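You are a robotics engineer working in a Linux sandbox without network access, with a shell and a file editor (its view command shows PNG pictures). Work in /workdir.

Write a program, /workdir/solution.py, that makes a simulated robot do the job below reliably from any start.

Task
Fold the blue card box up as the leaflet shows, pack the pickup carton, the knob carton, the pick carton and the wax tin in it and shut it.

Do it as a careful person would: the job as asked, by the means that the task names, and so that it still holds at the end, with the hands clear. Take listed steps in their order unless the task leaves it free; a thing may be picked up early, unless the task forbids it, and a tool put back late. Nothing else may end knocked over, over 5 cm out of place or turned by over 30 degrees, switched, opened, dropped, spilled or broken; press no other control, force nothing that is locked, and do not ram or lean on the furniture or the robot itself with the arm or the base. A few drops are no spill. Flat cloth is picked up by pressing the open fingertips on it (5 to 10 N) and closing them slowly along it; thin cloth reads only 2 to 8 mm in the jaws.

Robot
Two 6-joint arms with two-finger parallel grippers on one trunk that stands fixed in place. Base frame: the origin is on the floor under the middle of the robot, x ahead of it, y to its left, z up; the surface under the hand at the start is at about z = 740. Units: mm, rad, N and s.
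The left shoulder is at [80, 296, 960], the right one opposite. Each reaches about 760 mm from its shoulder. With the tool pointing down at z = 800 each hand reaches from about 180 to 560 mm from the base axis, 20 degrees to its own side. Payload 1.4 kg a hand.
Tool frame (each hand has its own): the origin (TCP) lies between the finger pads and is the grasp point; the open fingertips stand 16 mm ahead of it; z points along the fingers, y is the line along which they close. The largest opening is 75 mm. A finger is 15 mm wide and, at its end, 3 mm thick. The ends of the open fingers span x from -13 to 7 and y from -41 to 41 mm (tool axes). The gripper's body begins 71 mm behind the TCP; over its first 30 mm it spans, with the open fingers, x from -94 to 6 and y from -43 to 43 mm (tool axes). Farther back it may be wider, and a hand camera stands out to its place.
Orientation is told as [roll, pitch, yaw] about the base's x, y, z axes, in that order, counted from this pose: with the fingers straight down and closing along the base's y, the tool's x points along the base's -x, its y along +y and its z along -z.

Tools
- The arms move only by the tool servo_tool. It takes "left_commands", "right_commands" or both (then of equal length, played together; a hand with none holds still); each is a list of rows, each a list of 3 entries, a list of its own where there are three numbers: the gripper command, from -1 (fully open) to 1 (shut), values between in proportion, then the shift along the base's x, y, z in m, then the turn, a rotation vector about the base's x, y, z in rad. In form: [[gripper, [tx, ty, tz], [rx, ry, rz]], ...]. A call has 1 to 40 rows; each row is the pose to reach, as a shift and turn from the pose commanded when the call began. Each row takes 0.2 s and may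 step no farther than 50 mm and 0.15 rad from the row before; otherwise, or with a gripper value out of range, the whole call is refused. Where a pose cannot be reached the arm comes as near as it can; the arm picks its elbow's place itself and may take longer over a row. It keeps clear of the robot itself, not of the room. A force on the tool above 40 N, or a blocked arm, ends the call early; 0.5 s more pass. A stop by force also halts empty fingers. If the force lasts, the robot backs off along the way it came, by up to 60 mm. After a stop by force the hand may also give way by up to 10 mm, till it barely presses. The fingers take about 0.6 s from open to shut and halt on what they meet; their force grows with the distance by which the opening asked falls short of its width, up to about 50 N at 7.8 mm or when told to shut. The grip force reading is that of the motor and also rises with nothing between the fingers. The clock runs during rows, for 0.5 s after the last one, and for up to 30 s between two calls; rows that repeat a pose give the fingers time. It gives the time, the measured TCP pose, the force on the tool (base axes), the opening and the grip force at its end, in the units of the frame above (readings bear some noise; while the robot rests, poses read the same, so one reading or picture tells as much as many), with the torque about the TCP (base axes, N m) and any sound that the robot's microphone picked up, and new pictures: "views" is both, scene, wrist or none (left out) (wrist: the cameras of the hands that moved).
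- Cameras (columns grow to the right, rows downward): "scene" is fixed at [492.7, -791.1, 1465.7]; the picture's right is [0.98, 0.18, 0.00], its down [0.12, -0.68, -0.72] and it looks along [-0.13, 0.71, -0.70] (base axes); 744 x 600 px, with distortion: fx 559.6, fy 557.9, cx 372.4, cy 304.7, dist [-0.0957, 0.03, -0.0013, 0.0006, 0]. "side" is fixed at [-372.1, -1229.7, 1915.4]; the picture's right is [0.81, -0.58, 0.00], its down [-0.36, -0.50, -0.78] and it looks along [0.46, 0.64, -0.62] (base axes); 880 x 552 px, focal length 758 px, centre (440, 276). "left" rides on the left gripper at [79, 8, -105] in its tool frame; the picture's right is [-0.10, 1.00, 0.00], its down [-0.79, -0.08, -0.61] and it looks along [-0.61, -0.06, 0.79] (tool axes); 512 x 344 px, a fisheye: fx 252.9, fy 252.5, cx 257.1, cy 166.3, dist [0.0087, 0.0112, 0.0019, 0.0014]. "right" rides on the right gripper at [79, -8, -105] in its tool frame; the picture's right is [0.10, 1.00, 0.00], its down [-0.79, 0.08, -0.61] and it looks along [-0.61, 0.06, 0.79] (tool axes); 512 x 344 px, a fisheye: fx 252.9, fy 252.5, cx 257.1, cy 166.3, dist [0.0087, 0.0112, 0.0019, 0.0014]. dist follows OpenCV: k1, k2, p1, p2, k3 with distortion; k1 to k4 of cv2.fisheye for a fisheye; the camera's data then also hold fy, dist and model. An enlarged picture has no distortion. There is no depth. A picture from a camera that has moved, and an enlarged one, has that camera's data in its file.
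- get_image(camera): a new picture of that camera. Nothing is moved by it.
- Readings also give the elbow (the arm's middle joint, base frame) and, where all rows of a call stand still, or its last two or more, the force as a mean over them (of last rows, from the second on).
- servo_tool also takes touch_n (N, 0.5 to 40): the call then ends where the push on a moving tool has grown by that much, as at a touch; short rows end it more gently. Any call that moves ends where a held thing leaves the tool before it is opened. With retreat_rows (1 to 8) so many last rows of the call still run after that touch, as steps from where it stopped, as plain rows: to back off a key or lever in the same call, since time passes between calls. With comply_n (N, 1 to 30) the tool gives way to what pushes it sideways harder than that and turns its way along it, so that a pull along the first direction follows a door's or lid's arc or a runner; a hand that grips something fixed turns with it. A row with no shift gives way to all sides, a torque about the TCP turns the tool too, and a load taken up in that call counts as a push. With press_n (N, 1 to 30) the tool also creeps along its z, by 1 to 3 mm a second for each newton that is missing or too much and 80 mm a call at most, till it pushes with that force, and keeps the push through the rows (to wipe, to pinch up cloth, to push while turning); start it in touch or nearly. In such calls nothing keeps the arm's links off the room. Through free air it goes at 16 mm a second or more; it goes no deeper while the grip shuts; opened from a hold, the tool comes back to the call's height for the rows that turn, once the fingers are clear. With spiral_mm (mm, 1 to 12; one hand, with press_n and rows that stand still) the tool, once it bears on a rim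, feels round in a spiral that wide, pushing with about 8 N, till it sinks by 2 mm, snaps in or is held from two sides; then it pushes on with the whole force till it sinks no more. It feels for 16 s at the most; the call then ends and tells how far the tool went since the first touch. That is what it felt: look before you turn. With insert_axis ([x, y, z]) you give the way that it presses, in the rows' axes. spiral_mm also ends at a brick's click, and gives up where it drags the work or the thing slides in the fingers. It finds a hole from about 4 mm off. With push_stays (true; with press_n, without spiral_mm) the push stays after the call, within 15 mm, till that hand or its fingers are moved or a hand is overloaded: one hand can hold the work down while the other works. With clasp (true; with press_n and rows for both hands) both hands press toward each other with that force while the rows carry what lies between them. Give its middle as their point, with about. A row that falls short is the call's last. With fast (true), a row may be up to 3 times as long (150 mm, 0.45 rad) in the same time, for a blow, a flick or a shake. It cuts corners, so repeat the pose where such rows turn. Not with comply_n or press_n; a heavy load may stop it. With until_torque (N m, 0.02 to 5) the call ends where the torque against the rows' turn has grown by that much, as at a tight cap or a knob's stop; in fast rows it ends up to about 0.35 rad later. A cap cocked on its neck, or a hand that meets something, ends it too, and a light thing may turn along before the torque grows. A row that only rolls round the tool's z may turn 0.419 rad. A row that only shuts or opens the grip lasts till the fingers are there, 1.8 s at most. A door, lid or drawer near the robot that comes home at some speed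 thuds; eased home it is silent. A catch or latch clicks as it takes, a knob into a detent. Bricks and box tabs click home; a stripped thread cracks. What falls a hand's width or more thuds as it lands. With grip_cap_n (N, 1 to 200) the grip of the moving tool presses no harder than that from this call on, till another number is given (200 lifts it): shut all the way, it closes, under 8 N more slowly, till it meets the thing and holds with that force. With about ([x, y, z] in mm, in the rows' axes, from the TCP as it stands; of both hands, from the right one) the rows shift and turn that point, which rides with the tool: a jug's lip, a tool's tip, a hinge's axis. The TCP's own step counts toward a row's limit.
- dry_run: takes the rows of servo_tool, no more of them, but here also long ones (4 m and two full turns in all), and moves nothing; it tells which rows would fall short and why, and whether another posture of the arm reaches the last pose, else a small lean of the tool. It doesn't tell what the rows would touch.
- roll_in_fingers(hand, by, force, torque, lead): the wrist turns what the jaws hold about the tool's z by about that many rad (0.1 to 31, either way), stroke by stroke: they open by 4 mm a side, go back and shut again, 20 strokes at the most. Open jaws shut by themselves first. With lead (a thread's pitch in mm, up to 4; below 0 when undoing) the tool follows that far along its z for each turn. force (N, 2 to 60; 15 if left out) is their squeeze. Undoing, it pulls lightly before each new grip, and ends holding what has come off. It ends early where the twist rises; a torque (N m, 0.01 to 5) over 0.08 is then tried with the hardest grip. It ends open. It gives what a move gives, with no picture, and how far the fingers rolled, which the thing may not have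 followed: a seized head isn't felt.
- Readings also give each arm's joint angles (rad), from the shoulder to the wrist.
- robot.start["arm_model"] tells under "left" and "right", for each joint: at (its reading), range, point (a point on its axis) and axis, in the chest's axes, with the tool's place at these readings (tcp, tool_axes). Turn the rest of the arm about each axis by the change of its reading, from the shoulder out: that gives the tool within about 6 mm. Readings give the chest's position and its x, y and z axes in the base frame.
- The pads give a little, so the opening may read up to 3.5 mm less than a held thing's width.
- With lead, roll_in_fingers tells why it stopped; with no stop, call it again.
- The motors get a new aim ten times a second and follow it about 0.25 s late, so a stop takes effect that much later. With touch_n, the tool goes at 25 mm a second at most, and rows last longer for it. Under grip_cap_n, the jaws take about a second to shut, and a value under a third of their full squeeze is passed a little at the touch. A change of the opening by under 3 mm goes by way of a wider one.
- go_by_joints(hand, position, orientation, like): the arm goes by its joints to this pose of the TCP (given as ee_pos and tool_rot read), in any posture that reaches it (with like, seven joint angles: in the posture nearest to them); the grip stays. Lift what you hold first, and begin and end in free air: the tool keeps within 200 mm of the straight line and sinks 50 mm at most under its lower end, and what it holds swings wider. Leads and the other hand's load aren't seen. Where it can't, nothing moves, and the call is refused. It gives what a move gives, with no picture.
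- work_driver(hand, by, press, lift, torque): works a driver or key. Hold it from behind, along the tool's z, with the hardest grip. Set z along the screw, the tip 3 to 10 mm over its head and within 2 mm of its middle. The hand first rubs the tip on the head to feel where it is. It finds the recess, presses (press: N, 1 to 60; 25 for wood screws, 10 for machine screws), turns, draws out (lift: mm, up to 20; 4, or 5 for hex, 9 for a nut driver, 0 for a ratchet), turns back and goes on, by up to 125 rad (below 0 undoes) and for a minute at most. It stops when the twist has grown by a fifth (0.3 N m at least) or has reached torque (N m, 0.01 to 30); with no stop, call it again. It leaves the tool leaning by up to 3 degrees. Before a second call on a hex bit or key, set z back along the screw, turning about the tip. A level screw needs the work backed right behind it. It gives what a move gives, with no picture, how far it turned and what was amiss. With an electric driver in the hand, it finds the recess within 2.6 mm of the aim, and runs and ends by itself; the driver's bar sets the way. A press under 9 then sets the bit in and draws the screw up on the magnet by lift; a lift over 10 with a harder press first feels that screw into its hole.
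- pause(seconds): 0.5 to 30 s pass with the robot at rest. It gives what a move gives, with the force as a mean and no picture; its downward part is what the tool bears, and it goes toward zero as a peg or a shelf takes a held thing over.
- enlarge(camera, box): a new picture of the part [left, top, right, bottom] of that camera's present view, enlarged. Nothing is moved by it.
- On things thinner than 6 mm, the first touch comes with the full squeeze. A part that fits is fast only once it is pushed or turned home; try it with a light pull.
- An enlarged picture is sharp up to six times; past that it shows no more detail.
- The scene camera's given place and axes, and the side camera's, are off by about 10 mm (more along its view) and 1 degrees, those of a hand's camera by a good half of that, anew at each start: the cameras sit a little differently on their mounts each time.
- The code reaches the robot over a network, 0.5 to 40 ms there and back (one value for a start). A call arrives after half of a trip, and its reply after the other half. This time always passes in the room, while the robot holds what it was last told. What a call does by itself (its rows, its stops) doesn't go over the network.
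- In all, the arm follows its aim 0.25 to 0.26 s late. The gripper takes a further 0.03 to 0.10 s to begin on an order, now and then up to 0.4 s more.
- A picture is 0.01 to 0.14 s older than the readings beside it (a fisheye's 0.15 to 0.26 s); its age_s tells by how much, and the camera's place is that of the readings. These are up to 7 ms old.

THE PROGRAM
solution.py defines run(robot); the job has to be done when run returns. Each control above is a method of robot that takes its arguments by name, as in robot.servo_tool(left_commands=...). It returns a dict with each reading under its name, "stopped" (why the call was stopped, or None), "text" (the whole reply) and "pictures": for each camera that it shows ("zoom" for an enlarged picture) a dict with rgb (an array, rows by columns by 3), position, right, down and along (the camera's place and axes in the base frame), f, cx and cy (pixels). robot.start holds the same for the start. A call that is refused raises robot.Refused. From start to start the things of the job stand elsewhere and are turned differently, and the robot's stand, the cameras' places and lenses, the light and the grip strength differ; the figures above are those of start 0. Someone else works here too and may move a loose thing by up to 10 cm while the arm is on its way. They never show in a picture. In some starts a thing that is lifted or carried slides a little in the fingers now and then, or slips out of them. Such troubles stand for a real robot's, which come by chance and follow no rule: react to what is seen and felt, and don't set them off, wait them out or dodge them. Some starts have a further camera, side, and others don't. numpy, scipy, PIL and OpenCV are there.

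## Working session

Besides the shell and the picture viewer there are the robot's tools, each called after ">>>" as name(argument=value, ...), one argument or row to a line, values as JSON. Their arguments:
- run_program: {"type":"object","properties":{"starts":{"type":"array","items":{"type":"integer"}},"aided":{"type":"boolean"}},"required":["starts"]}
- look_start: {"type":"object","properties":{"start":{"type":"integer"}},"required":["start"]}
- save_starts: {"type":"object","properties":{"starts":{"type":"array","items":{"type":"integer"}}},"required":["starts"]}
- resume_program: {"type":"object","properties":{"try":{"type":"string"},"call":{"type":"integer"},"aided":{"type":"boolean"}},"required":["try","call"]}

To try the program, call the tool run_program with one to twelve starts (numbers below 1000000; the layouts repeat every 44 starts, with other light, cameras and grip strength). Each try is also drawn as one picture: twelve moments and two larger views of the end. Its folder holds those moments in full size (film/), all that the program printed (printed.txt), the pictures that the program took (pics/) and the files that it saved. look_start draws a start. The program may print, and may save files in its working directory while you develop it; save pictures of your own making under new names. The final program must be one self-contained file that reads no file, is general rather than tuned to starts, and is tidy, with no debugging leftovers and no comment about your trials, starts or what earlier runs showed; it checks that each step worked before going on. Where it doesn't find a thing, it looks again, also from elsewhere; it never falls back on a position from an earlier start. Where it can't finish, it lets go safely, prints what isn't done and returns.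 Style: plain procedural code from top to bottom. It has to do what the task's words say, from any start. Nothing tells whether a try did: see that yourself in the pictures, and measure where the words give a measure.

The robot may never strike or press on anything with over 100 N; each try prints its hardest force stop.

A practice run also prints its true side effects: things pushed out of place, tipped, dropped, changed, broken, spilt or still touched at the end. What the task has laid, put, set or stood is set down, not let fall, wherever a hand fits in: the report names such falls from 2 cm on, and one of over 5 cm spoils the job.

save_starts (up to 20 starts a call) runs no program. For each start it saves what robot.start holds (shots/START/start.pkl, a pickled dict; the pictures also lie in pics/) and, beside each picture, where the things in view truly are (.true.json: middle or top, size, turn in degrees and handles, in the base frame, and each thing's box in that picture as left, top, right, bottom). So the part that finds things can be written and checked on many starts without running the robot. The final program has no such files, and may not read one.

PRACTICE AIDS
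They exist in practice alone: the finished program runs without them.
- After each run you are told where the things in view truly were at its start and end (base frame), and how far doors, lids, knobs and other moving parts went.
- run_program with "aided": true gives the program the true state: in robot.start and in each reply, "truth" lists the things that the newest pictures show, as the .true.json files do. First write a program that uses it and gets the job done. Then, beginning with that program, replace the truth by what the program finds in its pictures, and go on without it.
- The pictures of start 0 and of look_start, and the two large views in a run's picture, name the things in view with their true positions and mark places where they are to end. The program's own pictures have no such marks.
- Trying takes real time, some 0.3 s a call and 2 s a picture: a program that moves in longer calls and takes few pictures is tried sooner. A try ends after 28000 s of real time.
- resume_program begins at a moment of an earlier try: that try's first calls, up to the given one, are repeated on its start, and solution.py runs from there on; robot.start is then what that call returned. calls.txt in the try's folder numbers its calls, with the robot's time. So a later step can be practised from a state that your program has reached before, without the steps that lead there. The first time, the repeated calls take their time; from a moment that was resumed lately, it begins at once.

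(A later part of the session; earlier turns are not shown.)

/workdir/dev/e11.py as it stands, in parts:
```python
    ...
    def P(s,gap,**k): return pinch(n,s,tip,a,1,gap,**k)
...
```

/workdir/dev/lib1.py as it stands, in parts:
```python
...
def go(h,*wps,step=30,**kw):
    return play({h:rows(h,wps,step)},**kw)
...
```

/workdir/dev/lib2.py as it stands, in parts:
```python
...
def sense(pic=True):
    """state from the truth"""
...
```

```bash
cd /workdir; ls; ls dev; wc -l dev/*.py; cat dev/lib1.py
```

```text
dev
pics
runs
shots
solution.py
start0
camutil.py
coll.py
e1.py
e10.py
e11.py
e2.py
e3.py
e4.py
e5.py
e6.py
e7.py
e8.py
e9.py
flatfit.py
kin.py
lib0.py
lib1.py
lib2.py
mk.py
mock.py
mont.py
plan.py
spheres.pkl
   27 dev/camutil.py
   17 dev/coll.py
   19 dev/e1.py
   18 dev/e10.py
   25 dev/e11.py
   22 dev/e2.py
   14 dev/e3.py
   28 dev/e4.py
   18 dev/e5.py
   10 dev/e6.py
   13 dev/e7.py
   16 dev/e8.py
    4 dev/e9.py
   51 dev/flatfit.py
   36 dev/kin.py
   78 dev/lib0.py
  185 dev/lib1.py
   87 dev/lib2.py
   15 dev/mk.py
   39 dev/mock.py
   25 dev/mont.py
   63 dev/plan.py
  810 total
import numpy as np, cv2, pickle
from scipy.spatial.transform import Rotation as Rot
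np.set_printoptions(precision=1,suppress=True,linewidth=150)
R0=np.diag([-1.,1,-1])
S={'log':[]}
rad=np.radians
def rotv(v): return Rot.from_rotvec(v).as_matrix()
def rv(R): return Rot.from_matrix(R).as_rotvec()
def rpy(r,p,y): return Rot.from_euler('xyz',[r,p,y]).as_matrix()@R0
def meas(h,r=None):
    r=r or S['r']
    return np.array(r[h+'_ee_pos'],float), rpy(*r[h+'_tool_rot'])
# kinematics; q has the six moving joints
Q_REF=np.array([0,0,np.pi/2,np.pi/2,np.pi/2,0])
Q_LO=np.array([-2.583,-1.535,0.035,-1.535,0.035,-2.059]); Q_HI=np.array([3.019,2.059,3.054,1.535,3.106,2.059])
SIDE={'left':1,'right':-1}
def rot(a,t):
    c,s=np.cos(t),np.sin(t)
    if a==0: return np.array([[1,0,0],[0,c,-s],[0,s,c]])
    if a==1: return np.array([[c,0,s],[0,1,0],[-s,0,c]])
    return np.array([[c,-s,0],[s,c,0],[0,0,1]])
def fk(h,q,full=False):
    s=SIDE[h]; d=np.asarray(q)-Q_REF
    R1=rot(2,-s*d[0]); P1=np.array([60,300.*s,960]); P2=P1+R1@[20,0,0]
    R2=R1@rot(1,d[1]); P3=P2+R2@[0,0,264]
    R3=R2@rot(1,d[2]); P4=P3+R3@[245,0,60]
    R4=R3@rot(1,d[3]); P5=P4+R4@[0,0,-74]
    R5=R4@rot(0,s*d[4]); R6=R5@rot(2,s*d[5])
    p=P5+R6@[-44,0,-166.3]; R=R6@R0
    if not full: return p,R
    y=R1[:,1]
    return p,R,np.array([[0,0,-s],y,y,y,s*R4[:,0],s*R5[:,2]]),np.array([P1,P2,P3,P4,P5,P5])
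def ik(h,p,R):
    """returns q and margin to the limits (rad; negative if out of reach)"""
    s=SIDE[h]; R6=R@R0; W=p+R6@[44,0,166.3]-[60,300.*s,960]
    az=np.arctan2(W[1],W[0]); M=rot(2,-az)@R6
    b=np.arcsin(np.clip(-M[1,2],-1,1)); a=np.arctan2(M[0,2],M[2,2]); c=np.arctan2(M[1,0],M[1,1])
    x=np.hypot(W[0],W[1])-20+74*np.sin(a); z=W[2]+74*np.cos(a)
    L1,L2=264,np.hypot(245,60); D=np.hypot(x,z)
    k=(D*D-L1*L1-L2*L2)/(2*L1*L2); e=np.arccos(np.clip(k,-1,1))
    q2=np.arctan2(x,z)-np.arctan2(L2*np.sin(e),L1+L2*np.cos(e)); d3=e-np.arctan2(245,60)
    q=Q_REF+[-s*az,q2,d3,a-q2-d3,s*b,s*c]
    return q,min((q-Q_LO).min(),(Q_HI-q).min(),(1-k)*3)
def joints(h,r=None):
    return np.delete((r or S['r'])[h+'_joint angles'],2)
def jac(h,q):
    p,R,A,P=fk(h,q,True)
    return np.c_[np.cross(A,p-P),A].T
FRIC=rad([0.3,0.65,0.5,0.45,0.35,0.35])
DQ={'right':rad([0.56,-0.09,0.64,-0.46,1.45,0.07]),'left':rad([-0.47,0.35,0.13,-0.14,-1.19,-0.95])}
A={}
def qtrue(h): return ik(h,*meas(h))[0]+DQ[h]
def true(h): return fk(h,qtrue(h))
def init(robot):
    S['robot']=robot; S['r']=robot.start
    for h in SIDE:
        A[h]=dict(cmd=meas(h),goal=true(h),lag=np.zeros(6),gap=robot.start[h+'_finger_gap'])
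        if 'RESUME' in globals() and type(robot).__name__!='Mock':
            q=np.array(RESUME[h]); A[h].update(cmd=fk(h,q),lag=np.clip(q-ik(h,*meas(h))[0],-FRIC,FRIC))
        if A[h]['gap']>73: A[h]['gap']=75
        if A[h]['gap']<0.5: A[h]['gap']=0
def G(gap): return float(np.clip(1-2*gap/75,-1,1))
def interp(a,b,t):
    return a[0]+(b[0]-a[0])*t, rotv(rv(b[1]@a[1].T)*t)@a[1]
KP=np.array([80,80,80,10,10,10.])
def rows(h,wps,step=30,astep=0.11):
    """waypoint: (p,R,gap,wrench,step); wrench = force (base) and torque about the TCP that the hand exerts"""
    cur=A[h]['goal']; g=A[h]['gap']; f=A[h].get('wr',np.zeros(6)); out=[]
    for w in wps:
        w=list(w)+[None]*5
        p=np.array(w[0],float) if w[0] is not None else cur[0]; R=w[1] if w[1] is not None else cur[1]
        g1=w[2] if w[2] is not None else g
        f1=w[3] if w[3] is not None else np.zeros(6)
        st=w[4] or step
        n=max(1,int(np.ceil(max(np.linalg.norm(p-cur[0])/st,np.linalg.norm(rv(R@cur[1].T))/min(astep,st/60),abs(g1-g)/max(st*1.5,6.5),np.linalg.norm((f1-f)[:3])/3)-1e-6)))
        m=n if S.get('ramp') else max(1,min(n,int(abs(g1-g)/3.2)))
        out+=[(*interp(cur,(p,R),(i+1)/n),g+(g1-g)*np.ceil((i+1)/n*m-1e-9)/m,f+(f1-f)*(i+1)/n) for i in range(n)]
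        cur=(p,R); g=g1; f=f1
    return out
def play(seq,**kw):
    n=max(len(v) for v in seq.values())
    seq={h:v+[v[-1]]*(n-len(v)) for h,v in seq.items()}
    for i in range(0,n,40):
        a={}
        for h,v in seq.items():
            H=A[h]; p0,Q0=H['cmd']; out=[]; qp=ik(h,*H['goal'])[0]
            for p,R,g,f in v[i:i+40]:
                q,m=ik(h,p,R)
                H['lag']=np.clip(H['lag']+1.5*(q-qp),np.minimum(-FRIC,H['lag']),np.maximum(FRIC,H['lag'])); qp=q
                qc=q-DQ[h]+H['lag']+jac(h,q).T@f/1000/KP
                m=min(m,(qc-Q_LO).min(),(Q_HI-qc).min())
                if m<-0.05: print('LIMIT',h,p,np.degrees(qc),round(m,2)); raise SystemExit
                qc=np.clip(qc,Q_LO+0.006,Q_HI-0.006)
                c=fk(h,qc)
                out.append([G(g),((c[0]-p0)/1000).tolist(),rv(c[1]@Q0.T).tolist()])
            H.update(cmd=c,goal=(p,R),gap=g,wr=f); a[h+'_commands']=out
        k=dict(kw)
        if i+40<n: k.pop('views',None)
        r=S['robot'].servo_tool(**a,**k); S['r']=r
        for h in SIDE: S['log'].append((h,ik(h,*A[h]['cmd'])[0],ik(h,*meas(h))[0],r[h+'_wrist_force'],r[h+'_ft_torque'],A[h].get('wr',np.zeros(6)),h in seq,r['time']))
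        pickle.dump(S['log'],open('log.pkl','wb'))
        extra=[l for l in r['text'].split('\n') if not l.startswith(('time','left_','right_','chest','left joints','right joints','truth','stops so far'))]
        if extra: print('TEXT',' / '.join(extra)[:300])
        if r['stopped']:
            print('STOP',r['stopped'])
            for h in seq: A[h].update(cmd=meas(h),goal=true(h),lag=np.zeros(6),wr=np.zeros(6))
            break
    return r
def go(h,*wps,step=30,**kw):
    return play({h:rows(h,wps,step)},**kw)
def settle(h,tol=0.8,n=3):
    H=A[h]
    for i in range(n):
        if np.linalg.norm(true(h)[0]-H['goal'][0])<tol: break
        e=ik(h,*H['goal'])[0]-qtrue(h)
        H['lag']=np.clip(H['lag']+e*(1+(e*H['lag']<0)*0.5),-2.5*FRIC,2.5*FRIC)
        go(h,H['goal'])
B={'o':np.array([354,-98.7,740.]),'R':rot(2,rad(25.2))}
def setbox():
    for t in S['r']['truth']:
        if t['name']=='blue card box': B.update(o=np.array([*t['centre'][:2],740.]),R=rot(2,rad(t['yaw']+180)))
def W(*p): return B['o']+B['R']@np.array(p,float).ravel()
def L(p): return (p-B['o'])@B['R']
def ori(yaw,lean_u=0,lean_v=0):
    """yaw in the box frame; the hand's top leans toward +u, +v (degrees)"""
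    return B['R']@rotv(rad(np.array([-lean_v,lean_u,0])))@rot(2,rad(yaw))@R0
def at(p,R,gap=0,f=0,x=0,F=(0,0,0),ff=None,step=None):
    """waypoint with the tip of finger f (-1, 0, 1) at box point p, pushing with F (box axes) at finger ff"""
    F=B['R']@np.array(F,float); ff=f if ff is None else ff
    return (W(p)-R@[x,f*gap/2,16],R,gap,np.r_[F,np.cross(R@[x,ff*gap/2,16],F)],step)
def show(h,tag=''):
    r=S['r']; p,R=true(h); c=A[h]['goal']
    g=r[h+'_finger_gap']
    tips=[L(p+R@[0,s*g/2,16]) for s in ((-1,1) if g>1 else (0,))]
    f=lambda a,n=1:'('+' '.join(f'{x:.{n}f}' for x in a)+')'
    print(tag,h[0],*map(f,tips),'e'+f((p-c[0])@B['R'],0),'g',g,r[h+'_finger_force'],'F'+f(-np.array(r[h+'_wrist_force'])@B['R'],0),angles())
def project(c,P):
    P=np.asarray(P,float)-c['position']
    x,y,z=P@c['right'],P@c['down'],P@c['along']
    m=c.get('model')
    if m=='fisheye':
        r=np.hypot(x,y)+1e-9; t=np.arctan2(r,z); k=c['dist']
        d=t*(1+k[0]*t**2+k[1]*t**4+k[2]*t**6+k[3]*t**8)
        a,b=x/r*d,y/r*d
    else:
        a,b=x/z,y/z
        if m=='radial':
            k1,k2,p1,p2,k3=c['dist']; r2=a*a+b*b; s=1+k1*r2+k2*r2*r2+k3*r2**3
            a,b=a*s+2*p1*a*b+p2*(r2+2*a*a),b*s+p1*(r2+2*b*b)+2*p2*a*b
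    return np.stack([c['f']*a+c['cx'],c.get('fy',c['f'])*b+c['cy']],-1)
def zoom(P,half,cam='scene'):
    S.setdefault('cams',{})
    if cam not in S['cams']: S['cams'][cam]=S['robot'].get_image(camera=cam)['pictures'][cam]
    c=S['cams'][cam]; q=project(c,P); s=half*c['f']/np.linalg.norm(np.array(P)-c['position'])
    H,Wd=c['rgb'].shape[:2]
    r=S['robot'].enlarge(camera=cam,box=[int(max(0,q[0]-s*Wd/H)),int(max(0,q[1]-s)),int(min(Wd,q[0]+s*Wd/H)),int(min(H,q[1]+s))])
    if 'truth' in r: S['r']['truth']=r['truth']
    return r
def keep(r):
    S['log'].append({k:v for k,v in r.items()}); pickle.dump(S['log'],open('log.pkl','wb'))
AB={'right side':'S-','left side':'S+','right front ear':'FE-','left front ear':'FE+','right back ear':'BE-','left back ear':'BE+','front wall':'FW','wall top':'WT','inner wall':'IW','back wall':'BW','lid':'LID','right lid wing':'W-','left lid wing':'W+','lid flap':'FL'}
def angles():
    o=[]
    for t in S['r'].get('truth',[]):
        n=t['name']
        if n=='blue card box':
            d=L(np.array(t['centre'])); a=(t['yaw']+180-np.degrees(np.arctan2(B['R'][1,0],B['R'][0,0]))+180)%360-180
            if np.abs(d[:2]).max()>1.2 or d[2]>2.5 or abs(a)>0.9 or t['tilt']: o.insert(0,f"box{np.round(d)} {a:.0f} t{t['tilt']}")
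        elif 'now' in t and 'blue' in n and abs(t["now"])>1.05: o.append(f"{AB[n[14:]]}{t['now']:.1f}")
    return '| '+' '.join(o)
def zh(h,f=0,half=45,cam=None,P=None):
    """enlarge the hand camera around a fingertip"""
    cam=cam or h
    c=dict(S['robot'].start['pictures'][cam]) if cam in S['robot'].start.get('pictures',{}) else S['robot'].get_image(camera=cam)['pictures'][cam]
    s=SIDE[cam]; p,R=true(cam)
    c.update(position=p+R@[79,8*s,-105],right=R@[-0.1*s,1,0],down=R@[-.79,-.08*s,-.61],along=R@[-.61,-.06*s,.79])
    if P is None:
        p,R=true(h); P=p+R@[0,f*S['r'][h+'_finger_gap']/2,16]
    q=project(c,P); s=half*c['f']/np.linalg.norm(P-c['position'])
    r=S['robot'].enlarge(camera=cam,box=[int(max(0,q[0]-s*1.49)),int(max(0,q[1]-s)),int(min(512,q[0]+s*1.49)),int(min(344,q[1]+s))])
    if 'truth' in r: S['r']['truth']=r['truth']
    return r
def go2(left,right,step=30,**kw):
    a,b=rows('left',left,step),rows('right',right,step)
    return play({'left':a,'right':b},**kw)
```

```bash
cd /workdir; cat dev/lib2.py; cat dev/plan.py; cat dev/e11.py; cat dev/mk.py; cat dev/mock.py
```

```text
# articulated box
PAN={'FW':('F',0,81.4,0,1),'WT':('FW',0,134.5,0,1),'IW':('WT',0,141.1,0,1),'BW':('F',0,-81.4,0,-1),'LID':('BW',0,-134.5,0,-1),'FL':('LID',0,-287.5,0,-1)}
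for s_,n_ in((1,'+'),(-1,'-')):
    PAN.update({'S'+n_:('F',101.5*s_,0,s_,0),'FE'+n_:('S'+n_,0,78.2,0,1),'BE'+n_:('S'+n_,0,-78.2,0,-1),'W'+n_:('LID',97.1*s_,0,s_,0)})
SG={1:'+',-1:'-'}
def frame(n,st):
    if n=='F':
        R=rot(2,rad(st['th'])); t=np.array([st['x'],st['y'],741.5+st.get('z',0)])
        a=st.get('pitch',0)
        if a:
            c=np.array([0,81.4*np.sign(a),0]); Q=rot(0,-rad(a)); R,t=R@Q,t+R@(c-Q@c)
        return R,t
    par,u,v,du,dv=PAN[n]; R,t=frame(par,st); Q=rotv(rad(st.get(n,0))*np.array([dv,-du,0.])); c=np.array([u,v,0.])
    return R@Q,t+R@(c-Q@c)
def pt(n,st,u,v,w=0):
    R,t=frame(n,st); return R@[u,v,w]+t
def pinch(n,st,tip,a,flip,gap,back=0,F=(0,0,0),tilt=0,w=0,step=None):
    """fingertips at tip on panel n, wrist toward direction a (deg from +u); flip: tool y along +w or -w; tilt lifts the wrist toward +w"""
    R,t=frame(n,st); d=np.array([np.cos(rad(a)),np.sin(rad(a)),0]); e=np.array([0,0,1.])
    z=-(d*np.cos(rad(tilt))+e*np.sin(rad(tilt))); y=flip*(e*np.cos(rad(tilt))-d*np.sin(rad(tilt)))
    H=R@np.c_[np.cross(y,z),y,z]; p=R@([*tip,w]+d*back)+t
    F=np.array(F,float)
    return (p-H@[-3,0,16],H,gap,np.r_[F,np.cross(H@[-3,0,16],F)],step)
def path(a,b,n):
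    ks=set(a)|set(b)
    return [{k:a.get(k,0)+(b.get(k,0)-a.get(k,0))*(i+1)/n for k in ks} for i in range(n)]
ST={}
def sense(pic=True):
    """state from the truth"""
    if pic and not S['robot'].__class__.__name__=='Mock':
        zoom(np.array([ST.get('x',354),ST.get('y',-99)-60,760]),210)
    for t in S['r'].get('truth',[]):
        n=t['name']
        if S['robot'].__class__.__name__=='Mock' and ST: break
        if n=='blue card box': ST.update(x=t['centre'][0],y=t['centre'][1],th=(t['yaw']+360)%360-180)
        elif 'now' in t and 'blue' in n: ST[AB[n[14:]]]=t['now']*SIGN.get(AB[n[14:]],1)
    usebox(ST)
    print('ST',' '.join(f'{k}={v:.0f}' for k,v in ST.items() if abs(v)>1))
    return dict(ST)
SIGN={}
def usebox(st): B.update(o=np.array([st['x'],st['y'],740.]),R=rot(2,rad(st['th'])))
def expect(**k):
    ST.update(k)
def raise_to(h,z=900):
    p,R=A[h]['goal']; return (np.r_[p[:2],max(z,p[2])],R)
def lifted(h,pose,z):
    p,R=pose[:2]
    low=min((p+R@np.array(c))[2] for c in((0,40,16),(0,-40,16),(90,0,-115),(-94,43,-71),(-94,-43,-71)))
    return np.clip(ik(h,p+[0,0,max(0,z-low)],R)[0],Q_LO+0.05,Q_HI-0.05)
def travel(h,w,z=820,**k):
    """go over the top to waypoint w, by joint-space interpolation"""
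    qa,qb=lifted(h,A[h]['goal'],z),lifted(h,w,z); n=int(np.abs(qb-qa).max()/0.1)+1
    mid=[fk(h,lifted(h,fk(h,qa+(qb-qa)*(i+1)/n),z)) for i in range(n)]
    return [fk(h,qa)]+[(*m,w[2],None,45) for m in mid]+[w]
def tipv(h,f):
    p,R=true(h); return L(p+R@[-3,f*S['r'][h+'_finger_gap']/2,16])
def ang(n):
    for t in S['r'].get('truth',[]):
        if 'now' in t and 'blue' in t['name'] and AB[t['name'][14:]]==n: return t['now']
def roll_ear(h,s,pitch=0,top=45,gend=53.3):
    u=128*s; N=-17; g=75; v=-141; a=-2.6
    O=lambda a: B['R']@rot(0,-rad(a))@rot(1,rad(pitch))@R0
    def pr(t): r=S['r']; print(f"{t}:g{r[h+'_finger_gap']} f{r[h+'_finger_force']} o{tipv(h,-1)[1:]} i{tipv(h,1)[1:]} e{ang('BE'+SG[s])}")
    go(h,*travel(h,at((u,v,40),O(a),g,-1,x=-3)),at((u,v,7),O(a),g,-1,x=-3)); settle(h)
    if ang('BE'+SG[s]) is None: zh(h,-1,40)
    go(h,at((u,v,-1.5),O(a),g,-1,x=-3,F=(0,0,N),ff=0),step=3)
    for i,a in enumerate((-2.6,-2.1,-1.6,-1.1,-0.3,0.5)):
        g=gend+3.4*(5-i); v=min(v+1.5,-137.5)
        r=go(h,at((u,v,-1.5),O(a),g,-1,x=-3,F=(0,0,N),ff=0)); pr(i)
    v=tipv(h,1)[1]+3
    def wp(a,ff=1):
        w=at((u,v-3*np.cos(rad(a)),3*np.sin(rad(a))),O(a),g,1,x=-3,F=(0,0,N),ff=ff); return w
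    go(h,*[wp(a+k,ff) for k,ff in((1,.5),(2,1),(5,1),(9,1))],step=3); a+=9; pr(round(a))
    while a<top:
        a=min(a+9,top)
        go(h,wp(a),step=3); pr(round(a))
    g=75
    go(h,wp(a),at((u,v,1),O(a),75,1,x=-3),at((u,v+10,40),O(a),75,1,x=-3),step=10); show(h,'open')
def wait(t): S['r']=S['robot'].pause(seconds=t)
def torque(h):
    """wrench that the hand exerts, from the joints' deflection, box axes, about the TCP"""
    q=ik(h,*meas(h))[0]; w=np.linalg.solve(jac(h,q).T,KP*(ik(h,*A[h]['cmd'])[0]-q)*1000)
    return (w[:3]@B['R']).round(0),(w[3:]@B['R']/1000).round(2)
def withm(w,M):
    w=list(w); w[3]=w[3]+np.r_[0,0,0,1000*np.array(M)]; return w
def axis(n,st):
    par,u,v,du,dv=PAN[n]; return frame(par,st)[0]@[dv,-du,0]
# vectorised feasibility
BALLS=np.array([(1,60,0,60,30),(1,131,0,55,36),(1,190,0,60,28),(2,4,13,-2,41),(2,1,-17,-1,38),(2,71,0,-79,36),(2,67,0,-48,33),(3,-10,0,2,35),(3,0,0,-26,31),
 (4,-44,0,-110,30),(4,86,0,-124,15),(4,41,0,-116,7),(4,-5,35,-80,11),(4,-5,-35,-80,11),(4,-85,35,-80,11),(4,-85,-35,-80,11),(4,-45,35,-80,11),(4,-45,-35,-80,11),(4,-45,0,-50,18),(4,-8,0,-40,16),(4,-3,0,0,10)],float)
def vrot(a,t):
    c,s=np.cos(t),np.sin(t); M=np.zeros(t.shape+(3,3)); i,j=(a+1)%3,(a+2)%3
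    M[...,a,a]=1; M[...,i,i]=c; M[...,j,j]=c; M[...,j,i]=s; M[...,i,j]=-s
    return M
def vik(h,p,R):
    s=SIDE[h]; R6=R@R0; W=p+R6@[44,0,166.3]-[60,300.*s,960]
    az=np.arctan2(W[...,1],W[...,0]); R1=vrot(2,az); M=np.swapaxes(R1,-1,-2)@R6
    b=np.arcsin(np.clip(-M[...,1,2],-1,1)); a=np.arctan2(M[...,0,2],M[...,2,2]); c=np.arctan2(M[...,1,0],M[...,1,1])
    x=np.hypot(W[...,0],W[...,1])-20+74*np.sin(a); z=W[...,2]+74*np.cos(a)
    L1,L2=264,np.hypot(245,60); k=(x*x+z*z-L1*L1-L2*L2)/(2*L1*L2); e=np.arccos(np.clip(k,-1,1))
    q2=np.arctan2(x,z)-np.arctan2(L2*np.sin(e),L1+L2*np.cos(e)); d3=e-np.arctan2(245,60)
    q=Q_REF+np.stack([-s*az,q2,d3,a-q2-d3,s*b,s*c],-1)
    m=np.minimum(np.minimum(q-Q_LO,Q_HI-q).min(-1),(1-k)*3)
    R2=R1@vrot(1,q2); R3=R1@vrot(1,q2+d3); R4=R1@vrot(1,a); R5=R4@vrot(0,b)
    P3=[60,300.*s,960]+R1@[20,0,0]+R2@[0,0,264]; P4=P3+R3@[245,0,60]; P5=P4+R4@[0,0,-74]
    F={1:(P3,R3),2:(P4,R4),3:(P5,R5),4:(p,R)}
    return q,m,np.stack([F[int(b_[0])][0]+F[int(b_[0])][1]@b_[1:4] for b_ in BALLS],-2)
ROOM={'edge':190,'back':615,'left':150,'right':-520}
def room_margin(h,p,R,parts=False):
    """smallest clearance, mm (joint margin counts 4 mm a degree)"""
    q,m,b=vik(h,p,R); r=BALLS[:,4]
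    d=np.maximum(np.maximum([-200,-480,845]-b,b-[160,480,905]),0)
    plate=(np.linalg.norm(d,axis=-1)-r).min(-1)-8
    table=(b[...,:-3,2]-r[:-3]-743).min(-1)+6
    leaf=((ROOM['back']+0.7*(b[...,2]-740)-b[...,0])*0.82-r).min(-1)
    o=np.stack([np.degrees(m)*4-8,plate,table,leaf],-1)
    return (o if parts else o.min(-1)),b
def apart(a,b):
    r=BALLS[:,4]
    return (np.linalg.norm(a[...,:,None,:]-b[...,None,:,:],axis=-1)-r[:,None]-r).min((-1,-2))
def placed(G,w):
    """waypoint(s) made for the box at the origin, for each placement (x,y,th) of G"""
    Rz=vrot(2,rad(G[:,2]))[:,None]; p=np.array([x[0] for x in w]); R=np.array([x[1] for x in w])
    return (Rz@p[...,None])[...,0]+np.c_[G[:,:2],0*G[:,0]][:,None],Rz@R
SHAPE={'F':[(101.5,81.4),(-101.5,81.4),(-101.5,-81.4),(101.5,-81.4)],'FW':[(101.5,81.4),(101.5,134.5),(-101.5,134.5),(-101.5,81.4)],'WT':[(98.5,134.5),(98.5,141.1),(-98.5,141.1),(-98.5,134.5)],
 'IW':[(98.5,141.1),(96.5,192),(-96.5,192),(-98.5,141.1)],'BW':[(101.5,-81.4),(-101.5,-81.4),(-101.5,-134.5),(101.5,-134.5)],'LID':[(97.1,-134.5),(-97.1,-134.5),(-97.1,-287.5),(97.1,-287.5)],
 'FL':[(92,-287.5),(-92,-287.5),(-81,-332),(81,-332)]}
for s_,n_ in SG.items():
    for k_,v_ in {'S':[(101.5,78.2),(101.5,-78.2),(155,-78.2),(155,78.2)],'FE':[(103.5,78.2),(153.5,78.2),(153.5,118),(143,137.5),(103.5,137.5)],'BE':[(104.5,-78.2),(104.5,-137.5),(143,-137.5),(153.5,-118),(153.5,-78.2)],
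                  'W':[(97.1,-139.5),(97.1,-281),(143,-262),(143,-187),(131,-165.5),(117,-150),(105,-142)]}.items():
        SHAPE[k_+n_]=[(u*s_,v) for u,v in v_][::s_]
def corners(st): return np.array([pt(n,st,u,v) for n,P in SHAPE.items() for u,v in P])
def foot_margin(G,st):
    c=corners({**st,'x':0,'y':0,'th':0}); P=c@np.swapaxes(vrot(2,rad(G[:,2])),-1,-2)+np.c_[G[:,:2],0*G[:,0]][:,None]
    return np.stack([(ROOM['back']+0.7*(P[...,2]-742)-P[...,0]).min(1)-5,ROOM['left']-P[...,1].max(1),P[...,1].min(1)-ROOM['right'],G[:,0]-ROOM['edge']-70],-1)
GRID=np.array([(x,y,t) for x in range(250,561,15) for y in range(-300,41,20) for t in range(-90,51,10)],float)
O={'x':0,'y':0,'th':0}
def score(ways,st,G=GRID,cap=30):
    m=foot_margin(G,st).min(-1); ok=m>0; G=G[ok]; o=np.minimum(m[ok]+10,cap); B_=[]
    for h,w in ways.items():
        a,b=room_margin(h,*placed(G,w)); o=np.minimum(o,a.min(1)); B_.append(b)
    if len(B_)==2:
        k=o>0
        o[k]=np.minimum(o[k],apart(B_[0][k],B_[1][k]).min(1)-5)
    m[:]=-99; m[ok]=o
    return m
def report(tag,m,G=GRID,thr=10):
    k=m>thr
    if k.any(): print(tag,'n',k.sum(),'best',round(m.max()),G[m.argmax()],'x',G[k,0].min(),G[k,0].max(),'y',G[k,1].min(),G[k,1].max(),'th',G[k,2].min(),G[k,2].max())
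    else: print(tag,'none; best',round(m.max()),G[m.argmax()])
def run(robot):
    init(robot); h='right'; st=sense(False); st.update({'BE+':21,'S+':0}); n='BE+'
    zh(h,0,60)
    tip=(128,-103); a=-100; D=(0,0,-4)
    def P(s,gap,**k): return pinch(n,s,tip,a,1,gap,**k)
    go(h,*travel(h,P(st,30,back=50,tilt=20,w=3),z=780),P(st,30,back=8,tilt=20,w=7),step=20)
    cur={**st,n:40}
    go(h,*[P(cur,0,back=3,F=(0,0,-2))]*3,step=8)
    nx={**cur,'x':310,'y':-160,'th':-10,n:55}
    go(h,*[P(s,0,back=3,F=(0,0,-2)) for s in path(cur,nx,6)],step=20); cur=nx; st=sense()
    for f in (20,40,50):
        nx={**cur,'S+':f}
        go(h,*[P(s,0,back=3,F=D) for s in path(cur,nx,3)],step=15); cur=nx; show(h,f); print(torque(h),S['r'][h+'_ft_torque'])
    wait(3); zoom(pt(n,cur,128,-100),150)
    go(h,P(cur,25),P(cur,25,back=70),step=20); st=sense()
    tip=(123,-108); a=-30
    go(h,*travel(h,P(st,30,back=50),z=800),P(st,30),step=20); zoom(pt(n,cur,128,-100),150)
    go(h,*[P(st,0,F=(0,0,-2))]*3,step=8); show(h,'C'); cur=st
    for f,g,x,y,th in ((60,10,310,-160,-10),(90,-10,325,-140,0),(120,-10,340,-120,10),(143,-10,340,-120,10)):
        nx={**cur,'S+':f,n:g,'x':x,'y':y,'th':th}
        go(h,*[withm(P(s,0,F=D),axis('S+',s)*0.004*s['S+']) for s in path(cur,nx,4)],step=15); cur=nx; usebox(cur); show(h,f); print(torque(h),S['r'][h+'_ft_torque'])
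    wait(5); show(h,'held'); zoom(pt(n,cur,128,-100),150)
    nx={**cur,'S+':85,n:-10}
    go(h,*[P(s,0,F=D) for s in path(cur,nx,4)],step=20); cur=nx
    go(h,P(cur,40),P(cur,40,back=70),step=20); st=sense()
"""mk.py eN [run call]: build solution.py, embedding the commanded poses of that moment"""
import sys,glob,pickle,re,numpy as np
src=open('/workdir/dev/lib1.py').read()+open('/workdir/dev/lib2.py').read()+open('/workdir/dev/plan.py').read()
if len(sys.argv)>2:
    d=glob.glob('/workdir/runs/'+sys.argv[2]+'*')[0]; call=int(sys.argv[3])
    line=[l for l in open(d+'/calls.txt') if re.match(r'\s*%d\b'%call,l)][0]; print(line[:150])
    t=float(re.search(r'(\d+\.\d+) ?s',line).group(1))
    log=[l for l in pickle.load(open(d+'/log.pkl','rb')) if isinstance(l,tuple)]
    cmd={}
    for l in log:
        if l[-1]<=t+0.06: cmd[l[0]]=l[1].tolist(); tt=l[-1]
    print('log time',tt,'call time',t)
    src+=f'RESUME={cmd!r}\n'
src+=open(f'/workdir/dev/{sys.argv[1]}.py').read()
open('/workdir/solution.py','w').write(src)
import sys,pickle,os,numpy as np
from scipy.spatial.transform import Rotation as Rot
R0=np.diag([-1.,1,-1])
class Refused(Exception): pass
class Mock:
    Refused=Refused
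    def __init__(s,start):
        s.start=pickle.load(open(f'/workdir/shots/{start}/start.pkl','rb')); s.r=dict(s.start); s.n=0; s.traj=[]
        import json
        s.start['truth']=s.r['truth']=json.load(open(f'/workdir/shots/{start}/pics/000_scene.true.json'))['things']
        s.P={h:(np.array(s.r[h+'_ee_pos']),Rot.from_euler('xyz',s.r[h+'_tool_rot']).as_matrix()@R0) for h in('left','right')}
    def servo_tool(s,**k):
        s.r=dict(s.r); s.n+=1; P0=dict(s.P)
        n=max(len(k.get(h+'_commands',[])) for h in s.P)
        for i in range(n):
          for h in s.P:
            if h+'_commands' not in k: continue
            g,t,w=k[h+'_commands'][i]; p,R=P0[h][0]+1000*np.array(t),Rot.from_rotvec(w).as_matrix()@P0[h][1]
            assert np.linalg.norm(p-s.P[h][0])<50 and Rot.from_matrix(R@s.P[h][1].T).magnitude()<0.15,'step'
            s.P[h]=(p,R); s.r[h+"_finger_gap"]=(1-g)*37.5; s.r[h+"_finger_force"]=7
            s.r[h+'_ee_pos']=p.round(1).tolist(); s.r[h+'_tool_rot']=Rot.from_matrix(R@R0).as_euler('xyz').tolist()
          s.traj.append((s.n,dict(s.P),{h:s.r[h+'_finger_gap'] for h in s.P}))
        s.r['time']+=0.2*n+0.5; s.r['text']='time'
        return s.r
    def pause(s,seconds): return s.r
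    def get_image(s,camera): return s.r
    def enlarge(s,camera,box): return {**s.r,'pictures':{'zoom':s.r['pictures'][camera]}}
if __name__=='__main__':
    src=open('/workdir/solution.py').read(); os.makedirs('/tmp/mock',exist_ok=True); os.chdir('/tmp/mock')
    g={}; exec(src,g); g['show']=lambda *a:None
    m=Mock(int(sys.argv[1]) if len(sys.argv)>1 else 0)
    try: g['run'](m); print('mock ok',m.n,'calls',round(m.r['time']),'s')
    except SystemExit: print('mock FAILED at call',m.n+1)
    k={}; exec(open('/workdir/dev/lib1.py').read()+open('/workdir/dev/coll.py').read(),k)
    bad={}
    for n,P,_ in m.traj:
        c=k['clearance'](P['left'],P['right']); b=min(k['body_clear'](h,P[h]) for h in P)
        if c<6 or b<10: o=bad.get(n,(99,99)); bad[n]=(min(o[0],round(c)),min(o[1],round(b)))
    print('tight (call: arms, body)',bad)
```

```bash
cd /workdir; sed -i 's/tip=(128,-103); a=-100/tip=(128,-103); a=-107/' dev/e11.py; python3 dev/mk.py e11 032 20; python3 dev/mock.py; ls start0/pics pics | head -30
```

```text
20 25.9 s enlarge

log time 25.9 call time 25.9
ST x=354 y=-99 th=25
ST x=354 y=-99 th=25
(array([ 0., -0., -0.]), array([ 0., -0.,  0.])) [0.02, 0.02, 0.02]
(array([ 0., -0., -0.]), array([ 0., -0.,  0.])) [0.02, 0.02, 0.02]
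LIMIT right [ 379.7 -276.2  778.3] [-16.4  48.  164.5 -92.2  51.    8.8] -0.15
mock FAILED at call 6
tight (call: arms, body) {5: (99, 9)}
pics:

start0/pics:
000_left.json
000_left.png
000_right.json
000_right.png
000_scene.json
000_scene.png
000_side.json
000_side.png
```

View /workdir/start0/pics/000_scene.png

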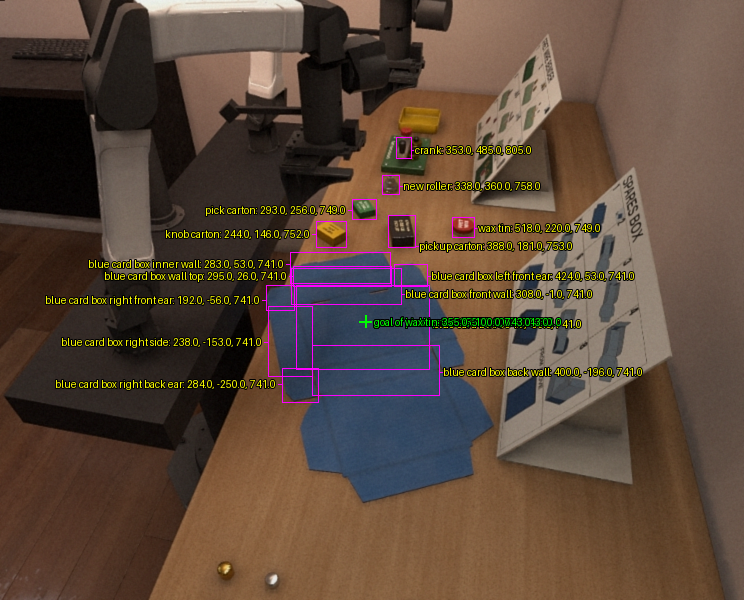

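```bash
cd /workdir; python3 - <<'E'
s=open('dev/e11.py').read()
s=s.replace("""cur=nx; st=sense()
    for f in (20,40,50):""","""cur=nx
    nx={**cur,n:40}; go(h,P(nx,0,back=3),P(nx,25),P(nx,25,back=50),step=20); st=sense(); a=-72
    if type(robot).__name__=='Mock': st={**nx,n:25}
    go(h,P(st,30,back=50,tilt=15,w=3),P(st,30,back=8,tilt=15,w=7),step=20)
    cur={**st,n:40}
    go(h,*[P(cur,0,back=3,F=(0,0,-2))]*3,step=8); cur={**cur,n:50}
    for f in (20,40,55):""")
s=s.replace("""st=sense()
    tip=(123""","""st=sense()
    if type(robot).__name__=='Mock': st={**cur,n:25,'S+':25}
    tip=(123""")
open('dev/e11.py','w').write(s)
E
python3 dev/mk.py e11 032 20; python3 dev/mock.py
```

```text
20 25.9 s enlarge

log time 25.9 call time 25.9
ST x=354 y=-99 th=25
ST x=354 y=-99 th=25
(array([-0., -0., -0.]), array([ 0., -0.,  0.])) [0.02, 0.02, 0.02]
(array([-0.,  0., -0.]), array([-0., -0., -0.])) [0.02, 0.02, 0.02]
(array([-0., -0.,  0.]), array([0., 0., 0.])) [0.02, 0.02, 0.02]
ST x=354 y=-99 th=25
LIMIT right [ 560.3 -343.   817.7] [ -9.9  80.3  12.6  91.2  61.7 -61.9] -0.21
mock FAILED at call 11
tight (call: arms, body) {}
```

```bash
cd /workdir; sed -i 's/tip=(123,-108); a=-30/tip=(123,-104); a=-48/; s/P(st,30,back=50),z=800/P(st,30,back=40),z=780/' dev/e11.py; python3 dev/mk.py e11 032 20; python3 dev/mock.py
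```

```text
20 25.9 s enlarge

log time 25.9 call time 25.9
ST x=354 y=-99 th=25
ST x=354 y=-99 th=25
(array([-0., -0., -0.]), array([ 0., -0.,  0.])) [0.02, 0.02, 0.02]
(array([-0.,  0., -0.]), array([-0., -0., -0.])) [0.02, 0.02, 0.02]
(array([-0., -0.,  0.]), array([0., 0., 0.])) [0.02, 0.02, 0.02]
ST x=354 y=-99 th=25
LIMIT right [ 519.4 -349.7  800.9] [-15.7  80.3  21.   93.1  50.2 -60.9] -0.09
mock FAILED at call 11
tight (call: arms, body) {}
```

```bash
cd /workdir; sed -i "s/'x':310,'y':-160,'th':-10,n:55/'x':300,'y':-160,'th':-20,n:55/; s/(60,10,310,-160,-10)/(60,10,300,-160,-20)/" dev/e11.py; python3 dev/mk.py e11 032 20; python3 dev/mock.py
```

```text
20 25.9 s enlarge

log time 25.9 call time 25.9
ST x=354 y=-99 th=25
ST x=354 y=-99 th=25
(array([-0.,  0.,  0.]), array([-0., -0., -0.])) [0.02, 0.02, 0.02]
(array([-0., -0.,  0.]), array([-0., -0., -0.])) [0.02, 0.02, 0.02]
(array([-0.,  0.,  0.]), array([-0., -0., -0.])) [0.02, 0.02, 0.02]
ST x=354 y=-99 th=25
(array([-0.,  0.,  0.]), array([-0., -0., -0.])) [0.02, 0.02, 0.02]
(array([-0.,  0.,  0.]), array([-0., -0., -0.])) [0.02, 0.02, 0.02]
LIMIT right [ 442.7 -238.1  772.2] [  -5.3   41.2  105.3   38.    43.4 -121.4] -0.06
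mock FAILED at call 15
tight (call: arms, body) {10: (99, 1), 11: (99, 1)}
```

```bash
cd /workdir; sed -i "s/(90,-10,325,-140,0),(120,-10,340,-120,10),(143,-10,340,-120,10)/(90,0,325,-150,-15),(120,0,350,-150,-10),(143,0,360,-150,-5)/; s/'S+':85,n:-10/'S+':85,n:0/" dev/e11.py; python3 dev/mk.py e11 032 20; python3 dev/mock.py
```

```text
20 25.9 s enlarge

log time 25.9 call time 25.9
ST x=354 y=-99 th=25
ST x=354 y=-99 th=25
(array([-0.,  0.,  0.]), array([-0., -0., -0.])) [0.02, 0.02, 0.02]
(array([-0., -0.,  0.]), array([-0., -0., -0.])) [0.02, 0.02, 0.02]
(array([-0.,  0.,  0.]), array([-0., -0., -0.])) [0.02, 0.02, 0.02]
ST x=354 y=-99 th=25
(array([-0.,  0.,  0.]), array([-0., -0., -0.])) [0.02, 0.02, 0.02]
(array([ 0.,  0., -0.]), array([-0.,  0., -0.])) [0.02, 0.02, 0.02]
(array([-0.,  0., -0.]), array([-0., -0., -0.])) [0.02, 0.02, 0.02]
(array([ 0., -0.,  0.]), array([-0.,  0.,  0.])) [0.02, 0.02, 0.02]
ST x=354 y=-99 th=25
mock ok 18 calls 39 s
tight (call: arms, body) {10: (99, 1), 11: (99, 1)}
```

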